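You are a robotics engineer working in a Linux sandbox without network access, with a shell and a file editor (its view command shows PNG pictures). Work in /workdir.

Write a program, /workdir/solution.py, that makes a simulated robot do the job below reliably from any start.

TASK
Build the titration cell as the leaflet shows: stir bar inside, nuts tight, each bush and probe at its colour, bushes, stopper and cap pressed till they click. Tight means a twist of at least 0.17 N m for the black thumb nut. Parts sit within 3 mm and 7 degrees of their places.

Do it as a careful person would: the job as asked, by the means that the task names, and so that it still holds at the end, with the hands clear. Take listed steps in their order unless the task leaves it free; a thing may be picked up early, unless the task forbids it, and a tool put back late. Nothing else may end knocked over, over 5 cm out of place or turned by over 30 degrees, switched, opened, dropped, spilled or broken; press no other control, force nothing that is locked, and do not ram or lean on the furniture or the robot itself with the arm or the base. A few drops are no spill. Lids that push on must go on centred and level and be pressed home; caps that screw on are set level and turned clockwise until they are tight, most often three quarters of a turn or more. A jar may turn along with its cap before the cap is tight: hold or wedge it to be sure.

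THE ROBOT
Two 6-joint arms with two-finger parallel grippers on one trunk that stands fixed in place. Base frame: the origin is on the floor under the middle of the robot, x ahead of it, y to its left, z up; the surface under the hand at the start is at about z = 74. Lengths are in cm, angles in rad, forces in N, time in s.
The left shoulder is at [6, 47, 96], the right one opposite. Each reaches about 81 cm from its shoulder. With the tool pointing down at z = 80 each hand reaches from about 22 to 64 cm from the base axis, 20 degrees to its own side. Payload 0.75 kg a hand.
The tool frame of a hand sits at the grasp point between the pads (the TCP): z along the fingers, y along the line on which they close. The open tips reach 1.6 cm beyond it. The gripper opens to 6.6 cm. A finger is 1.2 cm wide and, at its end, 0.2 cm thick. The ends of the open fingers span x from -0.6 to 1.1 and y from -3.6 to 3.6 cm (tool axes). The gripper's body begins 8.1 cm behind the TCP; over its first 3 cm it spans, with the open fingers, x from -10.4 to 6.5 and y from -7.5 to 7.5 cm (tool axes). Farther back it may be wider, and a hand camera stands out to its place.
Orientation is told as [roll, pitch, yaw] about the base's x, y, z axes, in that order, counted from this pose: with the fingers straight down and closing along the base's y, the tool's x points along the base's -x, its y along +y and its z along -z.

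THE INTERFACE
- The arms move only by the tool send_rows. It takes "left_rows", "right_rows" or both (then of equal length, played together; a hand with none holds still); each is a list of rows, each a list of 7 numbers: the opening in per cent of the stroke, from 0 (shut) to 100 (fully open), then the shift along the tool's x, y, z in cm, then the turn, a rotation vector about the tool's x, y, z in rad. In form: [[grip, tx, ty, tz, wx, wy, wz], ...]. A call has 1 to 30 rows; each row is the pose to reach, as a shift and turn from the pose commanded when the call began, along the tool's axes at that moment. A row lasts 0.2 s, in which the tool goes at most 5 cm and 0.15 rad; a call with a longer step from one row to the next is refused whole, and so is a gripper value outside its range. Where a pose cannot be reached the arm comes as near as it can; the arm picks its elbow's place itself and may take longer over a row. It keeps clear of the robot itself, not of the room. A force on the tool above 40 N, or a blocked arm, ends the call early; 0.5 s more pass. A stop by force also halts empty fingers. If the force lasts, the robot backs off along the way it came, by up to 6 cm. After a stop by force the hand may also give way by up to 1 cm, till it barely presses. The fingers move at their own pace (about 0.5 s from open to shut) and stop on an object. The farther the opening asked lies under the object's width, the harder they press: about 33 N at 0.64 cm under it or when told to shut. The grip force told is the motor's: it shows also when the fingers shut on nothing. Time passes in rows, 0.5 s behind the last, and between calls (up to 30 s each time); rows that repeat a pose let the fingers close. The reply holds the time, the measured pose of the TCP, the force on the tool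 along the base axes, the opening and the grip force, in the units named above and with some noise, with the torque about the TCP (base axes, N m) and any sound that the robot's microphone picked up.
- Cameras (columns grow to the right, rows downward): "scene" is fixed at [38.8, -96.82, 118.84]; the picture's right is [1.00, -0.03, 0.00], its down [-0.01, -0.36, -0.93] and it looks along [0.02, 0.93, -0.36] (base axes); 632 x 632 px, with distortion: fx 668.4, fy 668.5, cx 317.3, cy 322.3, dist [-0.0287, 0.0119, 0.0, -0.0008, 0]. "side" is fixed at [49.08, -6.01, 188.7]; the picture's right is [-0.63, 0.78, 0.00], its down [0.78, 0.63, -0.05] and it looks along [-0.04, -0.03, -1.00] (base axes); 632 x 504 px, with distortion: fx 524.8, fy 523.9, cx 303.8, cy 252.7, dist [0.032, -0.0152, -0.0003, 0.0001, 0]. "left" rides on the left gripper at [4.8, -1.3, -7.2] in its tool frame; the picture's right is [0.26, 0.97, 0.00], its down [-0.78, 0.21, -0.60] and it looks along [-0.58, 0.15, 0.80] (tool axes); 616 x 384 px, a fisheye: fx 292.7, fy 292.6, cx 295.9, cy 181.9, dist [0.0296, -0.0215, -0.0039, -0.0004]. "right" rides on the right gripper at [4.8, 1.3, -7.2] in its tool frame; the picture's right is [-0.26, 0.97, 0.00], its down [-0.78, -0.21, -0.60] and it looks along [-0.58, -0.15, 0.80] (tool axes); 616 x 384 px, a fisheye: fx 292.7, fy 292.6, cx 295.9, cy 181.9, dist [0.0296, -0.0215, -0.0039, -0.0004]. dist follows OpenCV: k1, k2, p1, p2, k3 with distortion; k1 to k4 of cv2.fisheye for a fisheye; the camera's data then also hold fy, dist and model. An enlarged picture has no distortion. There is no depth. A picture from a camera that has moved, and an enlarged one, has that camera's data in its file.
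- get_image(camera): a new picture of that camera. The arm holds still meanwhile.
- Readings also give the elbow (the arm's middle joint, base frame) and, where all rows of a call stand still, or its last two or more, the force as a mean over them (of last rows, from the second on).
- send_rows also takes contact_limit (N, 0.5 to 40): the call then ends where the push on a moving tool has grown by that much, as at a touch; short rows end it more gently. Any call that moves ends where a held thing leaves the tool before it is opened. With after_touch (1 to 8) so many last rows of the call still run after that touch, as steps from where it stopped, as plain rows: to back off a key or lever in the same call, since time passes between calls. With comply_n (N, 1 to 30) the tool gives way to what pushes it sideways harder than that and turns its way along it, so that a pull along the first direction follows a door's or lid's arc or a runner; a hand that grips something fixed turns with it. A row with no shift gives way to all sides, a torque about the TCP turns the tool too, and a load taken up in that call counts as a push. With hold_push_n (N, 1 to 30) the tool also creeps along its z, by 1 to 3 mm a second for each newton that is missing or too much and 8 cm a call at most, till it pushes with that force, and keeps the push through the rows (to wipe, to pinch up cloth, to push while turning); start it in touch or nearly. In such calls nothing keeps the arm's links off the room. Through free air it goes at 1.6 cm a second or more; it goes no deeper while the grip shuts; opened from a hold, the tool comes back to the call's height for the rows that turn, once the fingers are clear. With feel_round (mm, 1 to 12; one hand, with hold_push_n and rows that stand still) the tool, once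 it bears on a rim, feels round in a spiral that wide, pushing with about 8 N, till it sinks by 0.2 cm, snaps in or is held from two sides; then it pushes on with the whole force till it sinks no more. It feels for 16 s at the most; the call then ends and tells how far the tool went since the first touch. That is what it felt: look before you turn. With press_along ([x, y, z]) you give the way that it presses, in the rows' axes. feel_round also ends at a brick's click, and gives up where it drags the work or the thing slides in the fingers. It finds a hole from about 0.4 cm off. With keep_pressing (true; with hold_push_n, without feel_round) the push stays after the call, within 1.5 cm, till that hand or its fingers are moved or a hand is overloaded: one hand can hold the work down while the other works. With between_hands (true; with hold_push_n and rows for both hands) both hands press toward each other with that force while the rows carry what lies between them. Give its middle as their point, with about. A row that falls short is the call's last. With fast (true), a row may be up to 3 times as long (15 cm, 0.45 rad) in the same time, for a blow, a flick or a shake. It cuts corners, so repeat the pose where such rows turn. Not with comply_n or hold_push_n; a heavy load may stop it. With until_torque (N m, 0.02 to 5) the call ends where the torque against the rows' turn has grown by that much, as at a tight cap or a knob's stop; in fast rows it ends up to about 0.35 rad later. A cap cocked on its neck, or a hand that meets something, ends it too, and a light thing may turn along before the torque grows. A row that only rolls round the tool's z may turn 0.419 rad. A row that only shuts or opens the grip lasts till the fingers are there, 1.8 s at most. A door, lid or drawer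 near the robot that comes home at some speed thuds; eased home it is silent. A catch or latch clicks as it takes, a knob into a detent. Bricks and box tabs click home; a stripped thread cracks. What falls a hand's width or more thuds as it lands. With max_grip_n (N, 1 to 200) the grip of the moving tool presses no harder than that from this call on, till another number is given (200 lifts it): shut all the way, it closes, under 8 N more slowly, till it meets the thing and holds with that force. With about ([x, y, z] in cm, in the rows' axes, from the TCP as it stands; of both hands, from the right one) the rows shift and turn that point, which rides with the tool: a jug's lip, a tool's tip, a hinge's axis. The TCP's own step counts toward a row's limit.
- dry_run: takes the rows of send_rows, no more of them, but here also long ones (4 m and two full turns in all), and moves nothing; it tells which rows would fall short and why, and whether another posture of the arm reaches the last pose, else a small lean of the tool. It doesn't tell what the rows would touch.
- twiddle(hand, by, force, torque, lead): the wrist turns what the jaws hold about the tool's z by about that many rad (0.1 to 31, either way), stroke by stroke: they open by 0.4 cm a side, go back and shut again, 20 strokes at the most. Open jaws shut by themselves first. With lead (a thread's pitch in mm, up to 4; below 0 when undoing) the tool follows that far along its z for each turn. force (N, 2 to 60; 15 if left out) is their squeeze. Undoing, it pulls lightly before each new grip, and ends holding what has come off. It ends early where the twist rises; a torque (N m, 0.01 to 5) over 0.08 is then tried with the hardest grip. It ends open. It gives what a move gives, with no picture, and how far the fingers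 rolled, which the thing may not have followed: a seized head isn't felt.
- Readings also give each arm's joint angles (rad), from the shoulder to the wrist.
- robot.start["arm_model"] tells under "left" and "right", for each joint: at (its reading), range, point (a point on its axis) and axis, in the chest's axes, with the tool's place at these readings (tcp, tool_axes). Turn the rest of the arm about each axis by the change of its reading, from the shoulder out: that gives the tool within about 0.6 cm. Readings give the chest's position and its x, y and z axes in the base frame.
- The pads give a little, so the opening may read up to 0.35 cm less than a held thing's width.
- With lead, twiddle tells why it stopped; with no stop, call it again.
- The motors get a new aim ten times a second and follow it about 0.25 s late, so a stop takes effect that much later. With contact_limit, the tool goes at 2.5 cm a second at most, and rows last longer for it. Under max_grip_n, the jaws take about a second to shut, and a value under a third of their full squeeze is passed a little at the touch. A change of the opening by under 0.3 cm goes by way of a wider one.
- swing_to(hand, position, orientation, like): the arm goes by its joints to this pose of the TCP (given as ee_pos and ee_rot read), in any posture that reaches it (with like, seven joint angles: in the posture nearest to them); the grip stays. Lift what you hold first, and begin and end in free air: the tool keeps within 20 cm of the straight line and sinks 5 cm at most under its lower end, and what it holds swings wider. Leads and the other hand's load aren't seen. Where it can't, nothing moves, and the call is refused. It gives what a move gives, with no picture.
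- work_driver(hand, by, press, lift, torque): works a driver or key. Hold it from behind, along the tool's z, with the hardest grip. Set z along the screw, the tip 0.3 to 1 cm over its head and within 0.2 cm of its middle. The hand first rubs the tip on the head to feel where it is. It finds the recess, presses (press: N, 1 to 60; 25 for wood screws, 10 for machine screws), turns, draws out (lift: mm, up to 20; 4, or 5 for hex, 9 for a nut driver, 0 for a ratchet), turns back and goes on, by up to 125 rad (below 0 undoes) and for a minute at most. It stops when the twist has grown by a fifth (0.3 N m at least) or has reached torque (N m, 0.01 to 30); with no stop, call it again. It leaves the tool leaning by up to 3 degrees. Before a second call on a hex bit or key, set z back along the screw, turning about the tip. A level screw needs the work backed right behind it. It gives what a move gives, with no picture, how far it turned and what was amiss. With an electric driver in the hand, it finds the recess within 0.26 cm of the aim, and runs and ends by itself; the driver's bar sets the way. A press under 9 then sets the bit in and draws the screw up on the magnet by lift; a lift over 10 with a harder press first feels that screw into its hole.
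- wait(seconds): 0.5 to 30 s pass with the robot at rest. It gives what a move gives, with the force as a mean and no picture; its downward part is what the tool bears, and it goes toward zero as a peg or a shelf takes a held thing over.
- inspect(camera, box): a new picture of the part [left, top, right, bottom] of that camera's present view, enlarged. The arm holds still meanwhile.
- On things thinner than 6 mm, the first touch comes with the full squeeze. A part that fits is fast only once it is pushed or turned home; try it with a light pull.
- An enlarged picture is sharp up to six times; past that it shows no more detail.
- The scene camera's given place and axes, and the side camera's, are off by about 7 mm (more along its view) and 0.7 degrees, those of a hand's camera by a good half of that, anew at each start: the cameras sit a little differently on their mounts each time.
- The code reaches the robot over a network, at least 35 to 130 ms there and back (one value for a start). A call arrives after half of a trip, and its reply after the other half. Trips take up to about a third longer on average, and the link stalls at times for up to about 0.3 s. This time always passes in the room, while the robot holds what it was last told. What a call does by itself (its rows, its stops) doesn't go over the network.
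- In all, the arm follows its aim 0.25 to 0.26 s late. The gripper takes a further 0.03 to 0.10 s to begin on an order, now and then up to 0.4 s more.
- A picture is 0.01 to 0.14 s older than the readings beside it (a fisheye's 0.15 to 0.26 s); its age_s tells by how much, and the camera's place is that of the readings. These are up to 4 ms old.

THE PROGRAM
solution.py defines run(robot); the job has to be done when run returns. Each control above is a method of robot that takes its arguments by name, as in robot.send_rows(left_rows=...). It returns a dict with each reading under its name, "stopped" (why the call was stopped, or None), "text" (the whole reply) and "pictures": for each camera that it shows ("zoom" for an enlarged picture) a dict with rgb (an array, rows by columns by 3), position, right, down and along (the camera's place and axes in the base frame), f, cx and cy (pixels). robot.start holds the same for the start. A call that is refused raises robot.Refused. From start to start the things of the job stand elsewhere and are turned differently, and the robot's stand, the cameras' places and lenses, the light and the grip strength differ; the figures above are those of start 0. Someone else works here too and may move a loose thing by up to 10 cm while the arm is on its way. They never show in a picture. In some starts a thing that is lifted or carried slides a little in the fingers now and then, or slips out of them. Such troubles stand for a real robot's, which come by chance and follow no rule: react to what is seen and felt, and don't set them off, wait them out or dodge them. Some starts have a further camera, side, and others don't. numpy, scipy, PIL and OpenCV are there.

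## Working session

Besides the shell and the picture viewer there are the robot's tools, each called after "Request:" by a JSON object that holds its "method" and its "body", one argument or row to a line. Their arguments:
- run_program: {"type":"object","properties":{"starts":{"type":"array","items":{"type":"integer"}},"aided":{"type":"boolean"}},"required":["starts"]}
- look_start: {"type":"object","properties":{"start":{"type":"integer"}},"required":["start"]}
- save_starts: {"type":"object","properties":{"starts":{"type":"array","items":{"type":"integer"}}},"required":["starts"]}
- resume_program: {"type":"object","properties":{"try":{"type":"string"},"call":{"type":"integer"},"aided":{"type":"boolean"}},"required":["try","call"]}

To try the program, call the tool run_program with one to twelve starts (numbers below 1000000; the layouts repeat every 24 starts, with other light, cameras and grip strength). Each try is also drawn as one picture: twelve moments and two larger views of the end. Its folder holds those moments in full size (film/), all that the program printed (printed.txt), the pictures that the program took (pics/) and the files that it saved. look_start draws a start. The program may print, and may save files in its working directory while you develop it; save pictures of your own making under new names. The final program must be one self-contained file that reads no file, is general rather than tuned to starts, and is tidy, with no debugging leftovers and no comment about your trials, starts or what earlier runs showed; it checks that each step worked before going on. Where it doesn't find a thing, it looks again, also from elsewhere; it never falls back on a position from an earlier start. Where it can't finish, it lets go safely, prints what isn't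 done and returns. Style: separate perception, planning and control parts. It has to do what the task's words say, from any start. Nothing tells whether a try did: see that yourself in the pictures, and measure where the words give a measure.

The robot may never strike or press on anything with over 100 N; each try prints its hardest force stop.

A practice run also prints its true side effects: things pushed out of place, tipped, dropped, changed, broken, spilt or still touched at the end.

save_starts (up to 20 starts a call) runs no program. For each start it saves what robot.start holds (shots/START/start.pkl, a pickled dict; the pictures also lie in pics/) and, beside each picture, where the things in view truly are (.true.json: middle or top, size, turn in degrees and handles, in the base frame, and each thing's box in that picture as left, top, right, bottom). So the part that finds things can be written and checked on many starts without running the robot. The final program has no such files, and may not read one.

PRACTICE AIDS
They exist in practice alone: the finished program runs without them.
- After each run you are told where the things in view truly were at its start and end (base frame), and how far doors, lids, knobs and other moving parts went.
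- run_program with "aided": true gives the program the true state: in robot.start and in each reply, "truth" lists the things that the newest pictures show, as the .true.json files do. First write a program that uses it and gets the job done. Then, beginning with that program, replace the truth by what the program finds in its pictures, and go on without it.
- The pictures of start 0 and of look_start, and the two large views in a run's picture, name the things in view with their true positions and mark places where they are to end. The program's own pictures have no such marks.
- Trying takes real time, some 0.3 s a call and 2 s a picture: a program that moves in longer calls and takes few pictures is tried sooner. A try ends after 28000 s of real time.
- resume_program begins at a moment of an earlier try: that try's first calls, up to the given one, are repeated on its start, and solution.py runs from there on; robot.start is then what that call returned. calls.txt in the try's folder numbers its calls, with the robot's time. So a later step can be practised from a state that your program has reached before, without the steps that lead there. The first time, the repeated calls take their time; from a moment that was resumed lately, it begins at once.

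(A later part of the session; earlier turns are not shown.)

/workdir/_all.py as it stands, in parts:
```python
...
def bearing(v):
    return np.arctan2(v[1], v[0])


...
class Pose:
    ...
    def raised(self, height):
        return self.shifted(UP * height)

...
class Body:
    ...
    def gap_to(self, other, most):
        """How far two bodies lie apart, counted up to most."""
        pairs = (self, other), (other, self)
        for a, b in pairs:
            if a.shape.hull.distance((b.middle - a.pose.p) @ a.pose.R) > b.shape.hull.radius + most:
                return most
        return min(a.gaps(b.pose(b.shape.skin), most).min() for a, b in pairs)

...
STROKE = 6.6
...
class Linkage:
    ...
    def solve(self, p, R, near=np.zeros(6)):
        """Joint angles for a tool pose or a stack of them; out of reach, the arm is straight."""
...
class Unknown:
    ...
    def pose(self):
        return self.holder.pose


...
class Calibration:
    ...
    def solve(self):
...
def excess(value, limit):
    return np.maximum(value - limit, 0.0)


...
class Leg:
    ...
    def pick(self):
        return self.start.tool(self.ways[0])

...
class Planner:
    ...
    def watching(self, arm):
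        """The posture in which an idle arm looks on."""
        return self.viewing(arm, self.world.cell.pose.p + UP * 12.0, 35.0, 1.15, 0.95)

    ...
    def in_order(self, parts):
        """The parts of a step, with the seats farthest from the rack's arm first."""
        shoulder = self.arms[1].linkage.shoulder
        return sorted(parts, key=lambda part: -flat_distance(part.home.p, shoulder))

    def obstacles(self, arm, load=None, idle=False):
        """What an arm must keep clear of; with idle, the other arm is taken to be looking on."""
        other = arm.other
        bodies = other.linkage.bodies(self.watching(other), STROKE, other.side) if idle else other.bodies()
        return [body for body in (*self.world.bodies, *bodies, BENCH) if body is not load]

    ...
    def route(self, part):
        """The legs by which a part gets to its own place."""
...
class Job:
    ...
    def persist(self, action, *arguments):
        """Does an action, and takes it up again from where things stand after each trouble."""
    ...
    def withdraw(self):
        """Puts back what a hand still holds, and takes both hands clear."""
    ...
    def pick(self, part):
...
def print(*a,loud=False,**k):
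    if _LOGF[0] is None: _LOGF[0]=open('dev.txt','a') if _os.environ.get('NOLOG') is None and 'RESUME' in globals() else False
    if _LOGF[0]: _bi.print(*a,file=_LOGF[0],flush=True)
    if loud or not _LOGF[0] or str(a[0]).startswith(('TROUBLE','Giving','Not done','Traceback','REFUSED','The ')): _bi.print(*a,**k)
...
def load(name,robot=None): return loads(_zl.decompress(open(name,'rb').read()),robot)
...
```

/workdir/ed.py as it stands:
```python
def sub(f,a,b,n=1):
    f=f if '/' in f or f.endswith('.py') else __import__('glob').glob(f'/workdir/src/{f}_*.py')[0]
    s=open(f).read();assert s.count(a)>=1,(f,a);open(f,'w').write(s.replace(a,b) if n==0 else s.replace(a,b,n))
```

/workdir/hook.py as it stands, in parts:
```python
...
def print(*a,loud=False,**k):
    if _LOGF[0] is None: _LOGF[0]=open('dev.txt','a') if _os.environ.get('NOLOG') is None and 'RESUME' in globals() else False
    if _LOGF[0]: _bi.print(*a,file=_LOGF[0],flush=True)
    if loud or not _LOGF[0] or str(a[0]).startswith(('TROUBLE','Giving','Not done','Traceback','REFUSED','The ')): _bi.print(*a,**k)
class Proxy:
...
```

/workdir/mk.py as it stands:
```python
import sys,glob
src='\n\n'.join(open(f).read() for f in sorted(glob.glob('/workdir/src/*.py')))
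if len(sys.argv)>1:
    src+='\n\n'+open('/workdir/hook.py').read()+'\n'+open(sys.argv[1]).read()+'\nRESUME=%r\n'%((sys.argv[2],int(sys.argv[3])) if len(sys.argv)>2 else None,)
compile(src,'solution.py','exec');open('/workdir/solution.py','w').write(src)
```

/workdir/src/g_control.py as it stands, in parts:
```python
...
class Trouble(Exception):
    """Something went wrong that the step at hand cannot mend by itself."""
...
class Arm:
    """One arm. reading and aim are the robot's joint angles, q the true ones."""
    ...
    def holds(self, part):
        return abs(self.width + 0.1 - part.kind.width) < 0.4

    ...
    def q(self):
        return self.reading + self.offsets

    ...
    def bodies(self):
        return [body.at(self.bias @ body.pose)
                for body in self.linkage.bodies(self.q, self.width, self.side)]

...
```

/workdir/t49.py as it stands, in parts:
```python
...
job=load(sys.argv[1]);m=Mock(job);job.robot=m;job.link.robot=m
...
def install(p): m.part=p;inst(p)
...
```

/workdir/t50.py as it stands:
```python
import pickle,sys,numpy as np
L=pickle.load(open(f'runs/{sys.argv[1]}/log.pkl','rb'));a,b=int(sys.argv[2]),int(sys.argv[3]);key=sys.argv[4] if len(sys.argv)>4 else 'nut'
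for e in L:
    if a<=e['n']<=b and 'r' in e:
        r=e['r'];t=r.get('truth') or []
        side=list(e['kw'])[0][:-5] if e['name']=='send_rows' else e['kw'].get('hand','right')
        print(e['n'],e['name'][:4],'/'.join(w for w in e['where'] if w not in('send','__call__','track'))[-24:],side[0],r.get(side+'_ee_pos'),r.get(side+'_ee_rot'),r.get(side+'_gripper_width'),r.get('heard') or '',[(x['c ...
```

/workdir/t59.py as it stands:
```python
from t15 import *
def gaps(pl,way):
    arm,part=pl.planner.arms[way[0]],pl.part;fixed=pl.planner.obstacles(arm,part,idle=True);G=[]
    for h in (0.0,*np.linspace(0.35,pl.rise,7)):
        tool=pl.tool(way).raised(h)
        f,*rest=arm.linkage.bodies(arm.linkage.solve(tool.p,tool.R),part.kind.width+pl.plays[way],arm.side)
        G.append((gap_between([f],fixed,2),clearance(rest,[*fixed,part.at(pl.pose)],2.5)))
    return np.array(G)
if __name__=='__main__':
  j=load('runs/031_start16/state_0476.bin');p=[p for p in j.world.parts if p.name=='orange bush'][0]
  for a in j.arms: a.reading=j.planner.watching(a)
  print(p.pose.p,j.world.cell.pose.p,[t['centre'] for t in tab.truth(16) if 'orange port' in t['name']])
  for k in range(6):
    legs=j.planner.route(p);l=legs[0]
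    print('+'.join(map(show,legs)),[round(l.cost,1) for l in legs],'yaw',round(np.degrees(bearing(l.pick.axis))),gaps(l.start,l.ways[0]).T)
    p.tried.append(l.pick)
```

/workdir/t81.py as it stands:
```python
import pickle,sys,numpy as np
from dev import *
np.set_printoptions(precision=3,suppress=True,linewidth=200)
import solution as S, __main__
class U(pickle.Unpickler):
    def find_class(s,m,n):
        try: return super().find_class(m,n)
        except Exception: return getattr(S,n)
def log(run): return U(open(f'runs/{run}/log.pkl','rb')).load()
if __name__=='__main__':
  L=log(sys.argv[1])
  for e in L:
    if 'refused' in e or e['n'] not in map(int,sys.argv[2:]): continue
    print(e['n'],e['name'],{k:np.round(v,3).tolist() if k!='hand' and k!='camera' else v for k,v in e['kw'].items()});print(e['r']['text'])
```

```bash
cd /workdir; export OMP_NUM_THREADS=1; python3 t50.py 032_start40 507 512 'orange port'; python3 t81.py 032_start40 508 511 | grep -v '^right\|^chest' | cut -c1-900; cat t15.py; cat > t83.py <<'E'
from t59 import *
j=load('runs/032_start40/state_0503.bin');p=[p for p in j.world.parts if p.name=='orange bush'][0]
for a in j.arms: a.reading=j.planner.watching(a)
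print(p.pose.p,j.world.cell.pose.p,[q.pose.p for q in j.world.parts if 'nut' in q.name],j.arms[0].offsets)
for k in range(5):
    legs=j.planner.route(p);l=legs[0]
    print('+'.join(map(show,legs)),[round(l.cost,1) for l in legs],'yaw',round(np.degrees(bearing(l.pick.axis))),l.opening,l.arm.linkage.solve(l.pick.p,l.pick.R),'\n',gaps(l.start,l.ways[0]).T)
    arm=l.arm
    for h in (0,1,2,3.5):
        tool=l.pick.raised(h);B=arm.linkage.bodies(arm.linkage.solve(tool.p,tool.R),l.opening,arm.side)
        print('   ',h,[(b.name,min((round(b.gap_to(o,4),2),o.name) for o in j.planner.obstacles(arm,p,True))) for b in B])
    p.tried.append(l.pick)
E
python3 t83.py
```

```text
507 swin reach/travel/cross/swing l [56.75, 1.4, 92.59] [0.07, -0.785, -1.168] 3.34  [([57.0, 1.4, 75.1], 0, 151.0)]
508 send travel/cross l [56.59, 1.28, 79.88] [0.056, -0.799, -1.163] 3.34  [([57.0, 1.4, 75.1], 0, 151.0)]
509 send pick/approach/open_to l [56.58, 1.27, 79.85] [0.056, -0.799, -1.163] 3.13  [([57.0, 1.4, 75.1], 0, 151.0)]
510 insp pick/approach/spot/zoom r None None None  [([57.0, 1.4, 75.1], 0, 151.0)]
511 send grasp/glide l [57.01, 1.33, 77.64] [0.068, -0.805, -1.181] 3.53  [([57.0, 1.4, 75.1], 0, 151.0)]
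512 wait stall/persist/take_stock r [35.38, -25.5, 100.03] [0.147, -0.953, 0.479] 3.54  [([57.0, 1.4, 75.1], 0, 151.0)]
508 send_rows {'left_rows': [[50.0, 1.66, -0.275, 1.354, 0.009, 0.009, -0.001], [50.0, 2.681, -0.377, 2.335, 0.013, 0.009, -0.001], [50.0, 3.702, -0.48, 3.317, 0.016, 0.008, -0.0], [50.0, 4.707, -0.626, 4.311, 0.018, 0.006, 0.0], [50.0, 5.725, -0.728, 5.294, 0.019, 0.005, -0.0], [50.0, 6.742, -0.828, 6.277, 0.019, 0.004, -0.0], [50.0, 7.744, -0.972, 7.271, 0.019, 0.002, -0.0], [50.0, 8.759, -1.07, 8.255, 0.017, 0.001, -0.001], [50.0, 9.376, -1.04, 9.156, 0.011, -0.008, 0.001], [50.0, 9.376, -1.04, 9.156, 0.011, -0.008, 0.001]]}
time: 885.1
left_ee_pos: [56.59, 1.28, 79.88]
left_ee_rot: [0.056, -0.799, -1.163]
left_ft_force: [-4.0, 2.5, 3.9]
left_wrist_torque: [0.13, 0.2, -0.24]
left_gripper_width: 3.34
left_gripper_force: 0.1
left_joint angles: [0.646, 0.986, 0.0, 1.061, 0.761, 0.459, -1.077]
left_elbow: [28.55, 30.25, 107.21]
left joints allow a turn about the tool's z of: [1.92, -4.014]
511 send_rows {'left_rows': [[46.667, 0.296, 0.216, 0.697, -0.003, -0.008, 0.002], [46.667, 1.166, 0.139, 1.545, -0.002, -0.009, 0.002], [46.667, 2.035, 0.063, 2.393, -0.001, -0.011, 0.003], [46.667, 2.035, 0.063, 2.393, -0.001, -0.011, 0.003]]}
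time: 888.0
left_ee_pos: [57.01, 1.33, 77.64]
left_ee_rot: [0.068, -0.805, -1.181]
left_ft_force: [-0.2, -0.1, -0.5]
left_wrist_torque: [-0.09, -0.14, 0.18]
left_gripper_width: 3.53
left_gripper_force: 0.0
left_joint angles: [0.639, 1.042, 0.0, 1.033, 0.82, 0.442, -1.157]
left_elbow: [29.15, 30.0, 106.09]
left joints allow a turn about the tool's z of: [1.92, -4.189]
stops so far: 1, the hardest at 40 N
stopped in row 4 (left hand): the force on the tool passed its limit at 40 N (the readings are from after the stop); the commanded pose is now the measured one
from dev import *
import tab,time
C={**pickle.load(open('cells0.pkl','rb')),**pickle.load(open('cells1.pkl','rb'))};C[15]=np.array([48,10,74.])
NAME={'long stir bar':'stir bar','cell lid':'lid','blue electrode':'blue probe','yellow temperature probe':'yellow probe','red dosing tip':'red probe','green gas frit':'green probe','orange drying tube':'orange probe','orange drying tube cap':'cap','purple stopper':'stopper'}
class R:
    Refused=Exception
def true_job(i):
    R.start=pickle.load(open(f'shots/{i}/start.pkl','rb'));j=Job(R);w=j.world
    w.cell.pose=Pose([round((C[i][0]-3)/5)*5+3,round(C[i][1]/5)*5,74]);P={p.name:p for p in w.parts};nuts=['left thumb nut','right thumb nut']
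    for t in tab.truth(i):
        n=nuts.pop(0) if 'nut' in t['name'] else NAME.get(t['name'],t['name'].replace('port ',''));p=P[n]
        pose=Pose(R=rot_z(np.radians(t['yaw'])+(np.pi/2 if n=='lid' else 0)))@list(p.kind.rests.values())[0]
        p.pose=pose.shifted((t['centre']-p.at(pose).middle)*[1,1,0]+UP*74)
    for p in w.parts:
        if p.pose is None: p.pose=Pose(w.cell.pose.p+[-18,-8*(1+w.parts.index(p)%3),0])@list(p.kind.rests.values())[0];print('unseen',p.name)
    w.fixtures=[rack_around([p.pose.p[:2] for p in w.parts if 'probe' in p.name]),Body('block',BLOCK,Pose(w.cell.pose.p+[-15,-17,0]))]
    w.ground=slab(outline(np.vstack([b.pose(b.shape.hull.corners) for b in w.bodies])[:,:2]),0,148)
    for a in j.arms: a.reading=j.planner.watching(a)
    return j
def show(l): return f"{l.arm.side[0].upper()}{np.degrees(np.pi-l.pick.tilt):.0f}"+'n'*(l.start.plays[l.ways[0]]<1.5)
if __name__=='__main__':
  for i in eval(sys.argv[1]):
    j=true_job(i);out=[];t0=time.time()
    for step in j.world.steps:
        for p in sorted(step,key=lambda p:-flat_distance(p.home.p,j.arms[1].linkage.shoulder)):
            t=time.time();legs=j.planner.route(p);n=''.join(x[0] for x in p.name.split())
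            out.append(n+':'+('NONE' if not legs else '+'.join(map(show,legs))+f'={sum(l.cost-LEG_COST for l in legs):.1f}')+(f'({time.time()-t:.0f}s)' if time.time()-t>2 else ''))
            p.pose=p.home if p.kind is not BAR else Pose(p.home.p)@BAR.rests['lying']
    print(i,j.world.cell.pose.p[:2],' '.join(out),round(time.time()-t0),flush=True)
[57.42  0.68 74.  ] [ 53.22 -10.71  74.  ] [array([54.72, -2.93, 85.  ]), array([ 54.52, -18.53,  85.  ])] [-0.   -0.   -0.   -0.03 -0.04 -0.06]
L48n [np.float64(13.1)] yaw -60 3.08 [-0.65  1.05  1.04 -0.88  0.38  1.12] 
 [[0.35 0.24 0.17 0.28 0.69 0.74 1.12 1.34]
 [2.5  2.5  2.5  2.5  2.5  2.5  2.5  2.5 ]]
    0 [('left fingers', (np.float64(0.35), 'cell')), ('left palm', (np.float64(2.42), 'left thumb nut')), ('left forearm', (4, 'bench'))]
    1 [('left fingers', (np.float64(0.16), 'cell')), ('left palm', (np.float64(2.91), 'left thumb nut')), ('left forearm', (4, 'bench'))]
    2 [('left fingers', (np.float64(0.74), 'cell')), ('left palm', (np.float64(3.72), 'lid')), ('left forearm', (4, 'bench'))]
    3.5 [('left fingers', (np.float64(1.34), 'cell')), ('left palm', (4, 'bench')), ('left forearm', (4, 'bench'))]
L42n+R28 [np.float64(10.6), np.float64(2.5)] yaw -60 3.08 [-0.65  1.08  0.98 -0.6   0.47 -2.29] 
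 [[0.52 0.47 0.41 0.26 0.29 0.6  0.92 0.99]
 [1.23 1.27 1.06 1.45 1.71 1.75 2.5  2.5 ]]
    0 [('left fingers', (np.float64(0.52), 'cell')), ('left palm', (np.float64(1.23), 'left thumb nut')), ('left forearm', (4, 'bench'))]
    1 [('left fingers', (np.float64(0.35), 'cell')), ('left palm', (np.float64(1.15), 'left thumb nut')), ('left forearm', (4, 'bench'))]
    2 [('left fingers', (np.float64(0.29), 'cell')), ('left palm', (np.float64(1.71), 'left thumb nut')), ('left forearm', (4, 'bench'))]
    3.5 [('left fingers', (np.float64(0.99), 'cell')), ('left palm', (np.float64(2.58), 'left thumb nut')), ('left forearm', (4, 'bench'))]
L48n [np.float64(16.1)] yaw -60 3.08 [-0.65  1.05  1.04 -0.88  0.38  1.12] 
 [[0.35 0.24 0.17 0.28 0.69 0.74 1.12 1.34]
 [2.5  2.5  2.5  2.5  2.5  2.5  2.5  2.5 ]]
    0 [('left fingers', (np.float64(0.35), 'cell')), ('left palm', (np.float64(2.42), 'left thumb nut')), ('left forearm', (4, 'bench'))]
    1 [('left fingers', (np.float64(0.16), 'cell')), ('left palm', (np.float64(2.91), 'left thumb nut')), ('left forearm', (4, 'bench'))]
    2 [('left fingers', (np.float64(0.74), 'cell')), ('left palm', (np.float64(3.72), 'lid')), ('left forearm', (4, 'bench'))]
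    3.5 [('left fingers', (np.float64(1.34), 'cell')), ('left palm', (4, 'bench')), ('left forearm', (4, 'bench'))]
L42n+R28 [np.float64(13.6), np.float64(2.5)] yaw -60 3.08 [-0.65  1.08  0.98 -0.6   0.47 -2.29] 
 [[0.52 0.47 0.41 0.26 0.29 0.6  0.92 0.99]
 [1.23 1.27 1.06 1.45 1.71 1.75 2.5  2.5 ]]
    0 [('left fingers', (np.float64(0.52), 'cell')), ('left palm', (np.float64(1.23), 'left thumb nut')), ('left forearm', (4, 'bench'))]
    1 [('left fingers', (np.float64(0.35), 'cell')), ('left palm', (np.float64(1.15), 'left thumb nut')), ('left forearm', (4, 'bench'))]
    2 [('left fingers', (np.float64(0.29), 'cell')), ('left palm', (np.float64(1.71), 'left thumb nut')), ('left forearm', (4, 'bench'))]
    3.5 [('left fingers', (np.float64(0.99), 'cell')), ('left palm', (np.float64(2.58), 'left thumb nut')), ('left forearm', (4, 'bench'))]
L48n [np.float64(19.1)] yaw -60 3.08 [-0.65  1.05  1.04 -0.88  0.38  1.12] 
 [[0.35 0.24 0.17 0.28 0.69 0.74 1.12 1.34]
 [2.5  2.5  2.5  2.5  2.5  2.5  2.5  2.5 ]]
    0 [('left fingers', (np.float64(0.35), 'cell')), ('left palm', (np.float64(2.42), 'left thumb nut')), ('left forearm', (4, 'bench'))]
    1 [('left fingers', (np.float64(0.16), 'cell')), ('left palm', (np.float64(2.91), 'left thumb nut')), ('left forearm', (4, 'bench'))]
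    2 [('left fingers', (np.float64(0.74), 'cell')), ('left palm', (np.float64(3.72), 'lid')), ('left forearm', (4, 'bench'))]
    3.5 [('left fingers', (np.float64(1.34), 'cell')), ('left palm', (4, 'bench')), ('left forearm', (4, 'bench'))]
```

```bash
cd /workdir; export OMP_NUM_THREADS=1; python3 - <<'E'
from ed import sub
sub('f','30.0 * excess(0.3, near)','60.0 * excess(0.3, near)')
E
for r in 46 33 41; do grep -B9 -A14 'does not go into' runs/032_start$r/dev.txt | cut -c1-170; echo; done; grep -h 'slipped\|thud' runs/0[23]*/dev.txt | sort | uniq -c
```

```text
  at [-0.04 -0.01 -0.02 -0.01  0.01] True 0
[649] t=1508 cpu=123 orange probe
leg blue probe [('right', 35, np.float64(2.7))]
  spot#38 blue probe 0.93
   grip 1.38 [-0.087 -0.011 -0.051  0.001  0.    -0.   ]
  gauge#39 blue probe [0.74 0.83 0.89 0.8 ]
  enter h 6.15 [ 0.01 -0.   -0.15 -0.02  0.  ] F [-7.6 -7.6  2.8] T [-0.37  0.19 -0.02] w 1.37
  enter h 6.16 [-0.15 -0.17 -0.46  0.37  0.  ] F [-1.4 -0.8  9.2] T [-0.28  0.47 -0.06] w 1.37
  enter h 6.15 [-0.51 -0.51 -1.25  1.4  -0.  ] F [-1.8 -1.3  8.7] T [ 0.22 -0.24  0.03] w 1.37
TROUBLE the blue probe does not go into its seat
  gauge#40 blue probe [0.9  0.82 0.92 0.8 ]
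  enter h 6.07 [-0.01 -0.04  0.67  0.58 -0.  ] F [-1.9 -2.1  3.5] T [-0.26  0.11  0.  ] w 1.37
  enter h 5.32 [-0.02  0.03  0.11  0.06 -0.  ] F [2.2 1.9 4.5] T [-0.33  0.15 -0.01] w 1.37
  enter h 4.85 [-0.01  0.05  0.09  0.06 -0.  ] F [1.7 2.3 4.7] T [-0.31  0.15 -0.01] w 1.37
  enter h 3.21 [-0.    0.04  0.05 -0.06  0.  ] F [2.6 2.  4.6] T [-0.22  0.29 -0.01] w 1.37
  enter h 1.60 [-0.03  0.06  0.03  0.01 -0.  ] F [1.  2.1 3.6] T [-0.25  0.27 -0.02] w 1.37
  enter h 0.02 [-0.05  0.1  -0.    0.03 -0.  ] F [2.6 2.  5.3] T [-0.2   0.3  -0.04] w 1.37
  enter h 0.01 [-0.06  0.09 -0.03  0.05 -0.  ] F [-0.7 -0.5  5.8] T [ 0.11 -0.01 -0.01] w 1.37
  gauge#41 blue probe [0.79 0.86 0.87 0.85]
  at [ 0.1   0.06  0.05  0.01 -0.01] True 0
[684] t=1625 cpu=143 blue probe
leg green probe [('right', 35, np.float64(2.5))]
  spot#42 green probe 0.98
   grip 1.29 [ 0.164 -0.014 -0.049  0.005  0.011  0.004]

  at [-0.   -0.01 -0.01 -0.    0.01] True 0
[576] t=1223 cpu=78 blue bush
leg green bush [('right', 35, np.float64(3.4))]
  spot#22 green bush 0.86
   grip 1.78 [-0.002  0.131  0.101 -0.011 -0.006 -0.001]
  gauge#23 green bush [0.75 0.95 0.95 0.95]
  enter h 0.97 [-0.2  -0.24 -0.35  0.89  0.  ] F [-2.9 -2.6  4.5] T [-0.14  0.02  0.01] w 1.78
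  enter h 0.94 [-0.23 -0.33 -1.17  0.74  0.  ] F [-4.6 -4.1  8.7] T [ 0.27 -0.19 -0.02] w 1.78
  enter h 0.95 [-0.35 -0.46 -1.37  1.29  0.  ] F [-4.2 -3.8 13.1] T [ 0.07  0.05 -0.01] w 1.76
TROUBLE the green bush does not go into its seat
  gauge#24 green bush [0.81 0.95 0.94 0.96]
  enter h 0.66 [ 0.   -0.02  0.24 -0.01 -0.  ] F [2.  1.7 4. ] T [-0.22  0.13 -0.01] w 1.76
  enter h 0.13 [ 0.03 -0.02 -0.08  0.26  0.  ] F [2.  2.3 5.7] T [-0.21  0.12  0.04] w 1.76
  HEARD 616 snap send_rows ['push_home', 'press', 'send', '__call__']
  enter h 0.02 [-0.   -0.02 -0.22  0.47  0.  ] F [2.5 5.5 5.5] T [ 0.08 -0.4   0.02] w 1.76
  gauge#25 green bush [0.86 0.96 0.95 0.96]
  at [-0.   -0.01 -0.01 -0.    0.01] True 0
[621] t=1320 cpu=89 green bush
leg yellow bush [('right', 35, np.float64(2.5))]
  spot#26 yellow bush 0.89
   grip 1.87 [ 0.161  0.012 -0.066  0.007  0.013 -0.002]
  gauge#27 yellow bush [0.81 0.93 0.94 0.92]
  enter h 0.65 [ 0.05  0.04  0.41 -0.75 -0.  ] F [-12.7  -9.7   0.8] T [ 0.25 -0.17 -0.08] w 1.87
  enter h 0.32 [-0.04  0.01 -0.08  0.07  0.  ] F [15.6 12.3 -2.9] T [-0.21  0.15  0.12] w 1.87

  at [ 0.01 -0.02 -0.01 -0.01  0.01] True 0
[689] t=1457 cpu=114 yellow bush
leg red bush [('right', 20, np.float64(2.4))]
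  spot#32 red bush 0.92
   grip 1.81 [-0.035  0.019 -0.09  -0.004  0.005  0.003]
  gauge#33 red bush [0.81 0.92 0.9  0.93]
  enter h 0.99 [-0.13 -0.15  0.14  0.77  0.  ] F [-4.6 -5.   2.6] T [ 0.27 -0.11 -0.03] w 1.81
  enter h 0.96 [-0.23 -0.28 -0.97  0.33  0.  ] F [ 2.1  1.4 10.8] T [-0.26  0.08  0.07] w 1.81
  enter h 0.93 [-0.48 -0.53 -1.56  1.43  0.  ] F [ 3.   2.6 15.8] T [-0.19  0.21  0.  ] w 1.8
TROUBLE the red bush does not go into its seat
  gauge#34 red bush [0.81 0.92 0.9  0.93]
  enter h 0.82 [ 0.09  0.07 -0.09 -0.2  -0.  ] F [-8.  -7.8  1.2] T [ 0.23 -0.13 -0.02] w 1.82
  enter h 0.10 [ 0.    0.03 -0.02 -0.2  -0.  ] F [-0.7 -1.3  4.8] T [-0.22  0.19  0.  ] w 1.82
  HEARD 723 snap send_rows ['push_home', 'press', 'send', '__call__']
  enter h 0.02 [ 0.    0.04  0.09 -0.09 -0.  ] F [ 2.3  1.7 10.7] T [-0.26  0.22 -0.03] w 1.82
  gauge#35 red bush [0.86 0.93 0.93 0.93]
  at [-0.01 -0.01 -0.01  0.    0.01] True 0
[728] t=1555 cpu=127 red bush
leg stopper [('right', 42, np.float64(2.5))]
  spot#36 stopper 0.97
   grip 1.46 [ 0.094 -0.168 -0.064  0.004  0.005  0.001]
  gauge#37 stopper [0.85 0.9  0.88 0.92]
  enter h 1.30 [-0.07 -0.01  0.03  0.3   0.  ] F [-3.4 -4.1  1.6] T [ 0.21 -0.12 -0.02] w 1.46
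  enter h 0.50 [ 0.04 -0.01 -0.05  0.11  0.  ] F [0.7 0.8 4.7] T [-0.22  0.12  0.02] w 1.46

      1   HEARD 229 thud send_rows ['run_down', 'open_to', 'send', '__call__']
```

```bash
cd /workdir; export OMP_NUM_THREADS=1; cat > t84.py <<'E'
from t81 import *
for d in sorted(glob.glob('runs/03[0-2]_start*')):
    L=[e for e in log(d[5:]) if 'r' in e];out=[];held=None;last={};tilts=[]
    for k,e in enumerate(L):
        r=e['r']
        for s in('left','right'):
            if s+'_ee_pos' in r: last[s]=np.array(r[s+'_ee_pos'])
        T=r.get('truth') or []
        if 'shut' in e['where'] and 'grasp' in e['where'] and 'pick' in e['where']:
            side=list(e['kw'])[0][:-5];p=last[side]
            t=min(T,key=lambda t:np.linalg.norm((np.array(t['centre'])-p)*[1,1,.3]));held=(t['name'],side,t['centre'][2]-p[2],t['tilt'])
        elif held and 'look_at_seat' in e['where'] and e['kw'].get('camera')==held[1]:
            p=last[held[1]];c=[t for t in T if t['name']==held[0]]
            if c:
                t=min(c,key=lambda t:np.linalg.norm(np.array(t['centre'])-p));dz=t['centre'][2]-p[2]-held[2]
                out.append('%.1f'%dz+(f"/{t['tilt']}" if t['tilt']>4 else ''))
            held=None
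    print(d[5:],' '.join(out))
E
python3 t84.py
```

```text
030_start0 0.4 0.1 0.2 0.1 0.0 -0.9 0.1 -0.0 0.0 0.4 -0.2 -0.0 -0.0 0.0 0.1
030_start16 0.2 1.3 0.0 0.0 0.1 0.1 0.0 -0.0 -0.0 -0.1 -0.0 -0.0 -0.0 -0.0 -0.1
030_start17 -0.3 -0.2 -0.3 0.1 -0.3 -0.0 0.0 0.1 0.1 0.0 0.0 -0.0 -0.0 0.1 -0.0
030_start19 0.2 -0.0 -0.1 0.1 -0.2 -0.1 0.2 0.1 -0.0 0.1 0.0 0.0 0.0 0.1 0.1
030_start2 0.6 0.1 0.1 0.1 0.1 0.0 -0.1 0.0 -0.1 -0.1 -0.0 -0.1 -0.0 -0.2 -0.1
030_start3 0.2 -0.1 -0.2 -0.0 -0.1 -0.1 0.0 0.1 -0.0 -0.3 -0.1 -0.2 -0.1 -0.1 -0.2
030_start4 0.3 -0.0 -0.1
030_start5 -0.1 -0.3 -0.1 0.0 0.1 -0.2/7 0.1 0.4 -0.1 0.2 1.0 0.0 0.8 -0.1 -0.1
031_start1 0.0 -0.1 0.2 0.0 -0.1 -0.3 0.3 0.2 0.2 -0.1 -0.3 -0.0 0.0 -0.1 -0.0
031_start15 0.1 0.2 0.4 0.0 0.3 0.1 -0.1 -0.0 -0.0 -0.0 -0.3 -0.3 0.0 -0.2 -0.1
031_start16 0.1 0.1 0.1 -0.0 0.1 0.0 0.0 -0.1 0.0 0.0 -0.0 0.1 -0.0 -0.0 -0.1
031_start18 
031_start20 -0.2 -0.1 -0.0 -0.1 0.5 0.5 -0.2 -0.0 0.2 0.2 -0.3 -0.1 0.0 -0.4 -0.0
031_start21 -0.3 -0.4 -0.0 -0.0 0.0 -0.6 0.0 0.0 0.0 -0.1 -0.0 0.0 0.0 -0.1 -0.1
031_start22 
031_start23 0.0 0.0 -0.0 0.0 0.0 -0.3 0.2 -0.1 0.0 -0.2 -0.0 -0.2 -0.1 -0.0 -0.3
031_start4 0.2 0.0 -0.0 -0.4 0.1 0.4 0.3 0.0 -0.0 -0.0 -0.1 -0.0 -0.0 -0.1 -0.1
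031_start5 -0.2 0.1 -0.2 -0.5 0.2 -0.2 0.3 0.4 -0.4 0.1 0.1 1.0 1.0 0.2 -0.1
032_start30 -0.1 -0.3 -0.3 -0.2 -0.1 0.1 -0.2 0.1 0.1 0.1 0.2 0.0 0.1 -0.0 0.0
032_start31 -0.2 -0.2 -0.3 0.1 -0.0 -0.0 -0.0 0.1 -0.6 0.2 0.1 0.1 0.0 0.3 0.2
032_start32 
032_start33 -0.4 0.1 0.2 -0.1 0.2 0.3 -0.1 -0.0 -0.1 0.9 0.9 -0.2 -0.2 0.1 -0.1
032_start35 0.8 -0.0 -0.0 0.1 0.0 -0.0 0.2 0.0 -0.0 -0.0 -0.0 -0.0 -0.1 -0.0 -0.2
032_start36 -0.0 -0.2 -0.1 -0.5 0.1 0.2 -0.3 0.1 -0.3 0.2 0.2 0.1 0.0 0.1 0.1
032_start37 0.0 0.1 -0.4 -0.4 0.0 -0.1 0.0 -0.0 0.7 -0.0 0.0 0.0 0.0 0.0 -0.1
032_start38 0.4 -0.0 -0.0 -0.2 0.1 0.0 0.1 0.0 0.1 0.1 0.1 -0.2 0.0 0.1 -0.0
032_start40 0.2 0.2 0.0 0.0 0.1 0.1 0.1 0.0 0.0 -0.0 -0.1 0.0 -0.1 0.0 -0.1
032_start41 0.1 0.0 -0.0 0.1 -0.1 0.0 0.0 0.1 0.1 0.0 0.0 0.1 0.0 0.0 0.0
032_start42 -0.7 -0.0 0.0 -0.0 0.3 -0.0 0.5 0.4 -0.1 -0.0 -0.0 -0.1 -0.0 -0.1 -0.4
032_start46 -0.0 0.0 -0.1 -0.1 -0.6 -0.2 0.0 0.1 0.0 0.0 -0.0 0.1 0.0 0.3 0.0
```

```bash
cd /workdir; export OMP_NUM_THREADS=1; cat > x/drop.py <<'E'
VERBOSE={'grip','enter'}
def main(job):
    rng=np.random.default_rng(int(abs(sum(job.link.start['left_joint angles'])*1e4))+DROP_SEED)
    plan={p.name:int(rng.choice([0,1,2,3,4],p=[.5,.24,.14,.08,.04])) for p in job.world.parts}
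    count={}
    take_up=Arm.take_up
    def truth(part):
        T=job.robot.get_image(camera='scene').get('truth') or []
        key={'stir bar':'stir','blue probe':'electrode','yellow probe':'temperature','red probe':'dosing','green probe':'frit','orange probe':'drying tube'}.get(part.name,part.name.replace(' bush',' port').replace('left ','').replace('right ',''))
        return [(t['centre'],t['tilt']) for t in T if key in t['name'] and (part.name=='cap' or 'cap' not in t['name'])]
    def dropping(arm,reply,aim):
        take_up(arm,reply,aim)
        part=arm.load
        names=[f.name for f in _tb.extract_stack()]
        if part and not {'enter','push_home','release'}&set(names):
            count[part.name]=count.get(part.name,0)+1
            if count[part.name]==plan[part.name]:
                side=arm.side+'_rows';g=min(100,100*(part.kind.width+0.6)/STROKE)
                job.link('send_rows',**{side:[[g,0,0,0,0,0,0]]*4})
                job.link('send_rows',**{side:[[0,0,0,0,0,0,0]]*2})
                print('DROP',part.name,'k',plan[part.name],'@',job.robot.n,'from',arm.tool.p.round(0),'w',arm.width,'to',truth(part),loud=True)
                if not arm.holds(part):
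                    arm.aim,arm.is_adrift=arm.aim,True
                    raise Trouble('dropped')
    Arm.take_up=dropping
    job.persist(job.explore)
    for step in job.world.steps:
        for part in job.planner.in_order(step):
            if part.host is not job.world.cell and not part.host.fitted: continue
            try: job.install(part)
            except Trouble as t:
                print('FAILED',part.name,t,truth(part),loud=True);job.withdraw()
    job.withdraw()
DROP_SEED=0
E
sed -i "s/startswith(('TROUBLE','Giving','Not done','Traceback','REFUSED','The '))/startswith(('Giving','Not done','Traceback','The ')+(('TROUBLE',) if 'DROP_SEED' not in globals() else ()))/" hook.py
python3 mk.py x/drop.py; cat t49.py
```

```text
from t42 import *
import _all
job=load(sys.argv[1]);m=Mock(job);job.robot=m;job.link.robot=m
for a in job.arms: a.__dict__.setdefault('is_adrift',False);a.offsets=a.offsets*0
for p in job.world.parts: p.__dict__.setdefault('misses',2)
def gauge(arm,part):
    if arm.load is not part: part.pose=part.home_for(part.pose).raised(part.kind.thread if not part.fitted else 0)
    return True
job.sight.gauge=gauge;job.sight.spot=lambda *a:True
job.find=lambda part:setattr(part,'pose',part.home@BAR.rests['lying'])
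_all.snap=lambda *a:print(a[1],m.n)
inst=job.install
def install(p): m.part=p;inst(p)
job.install=install
job.assemble();job.withdraw();print(job.undone,m.n)
```

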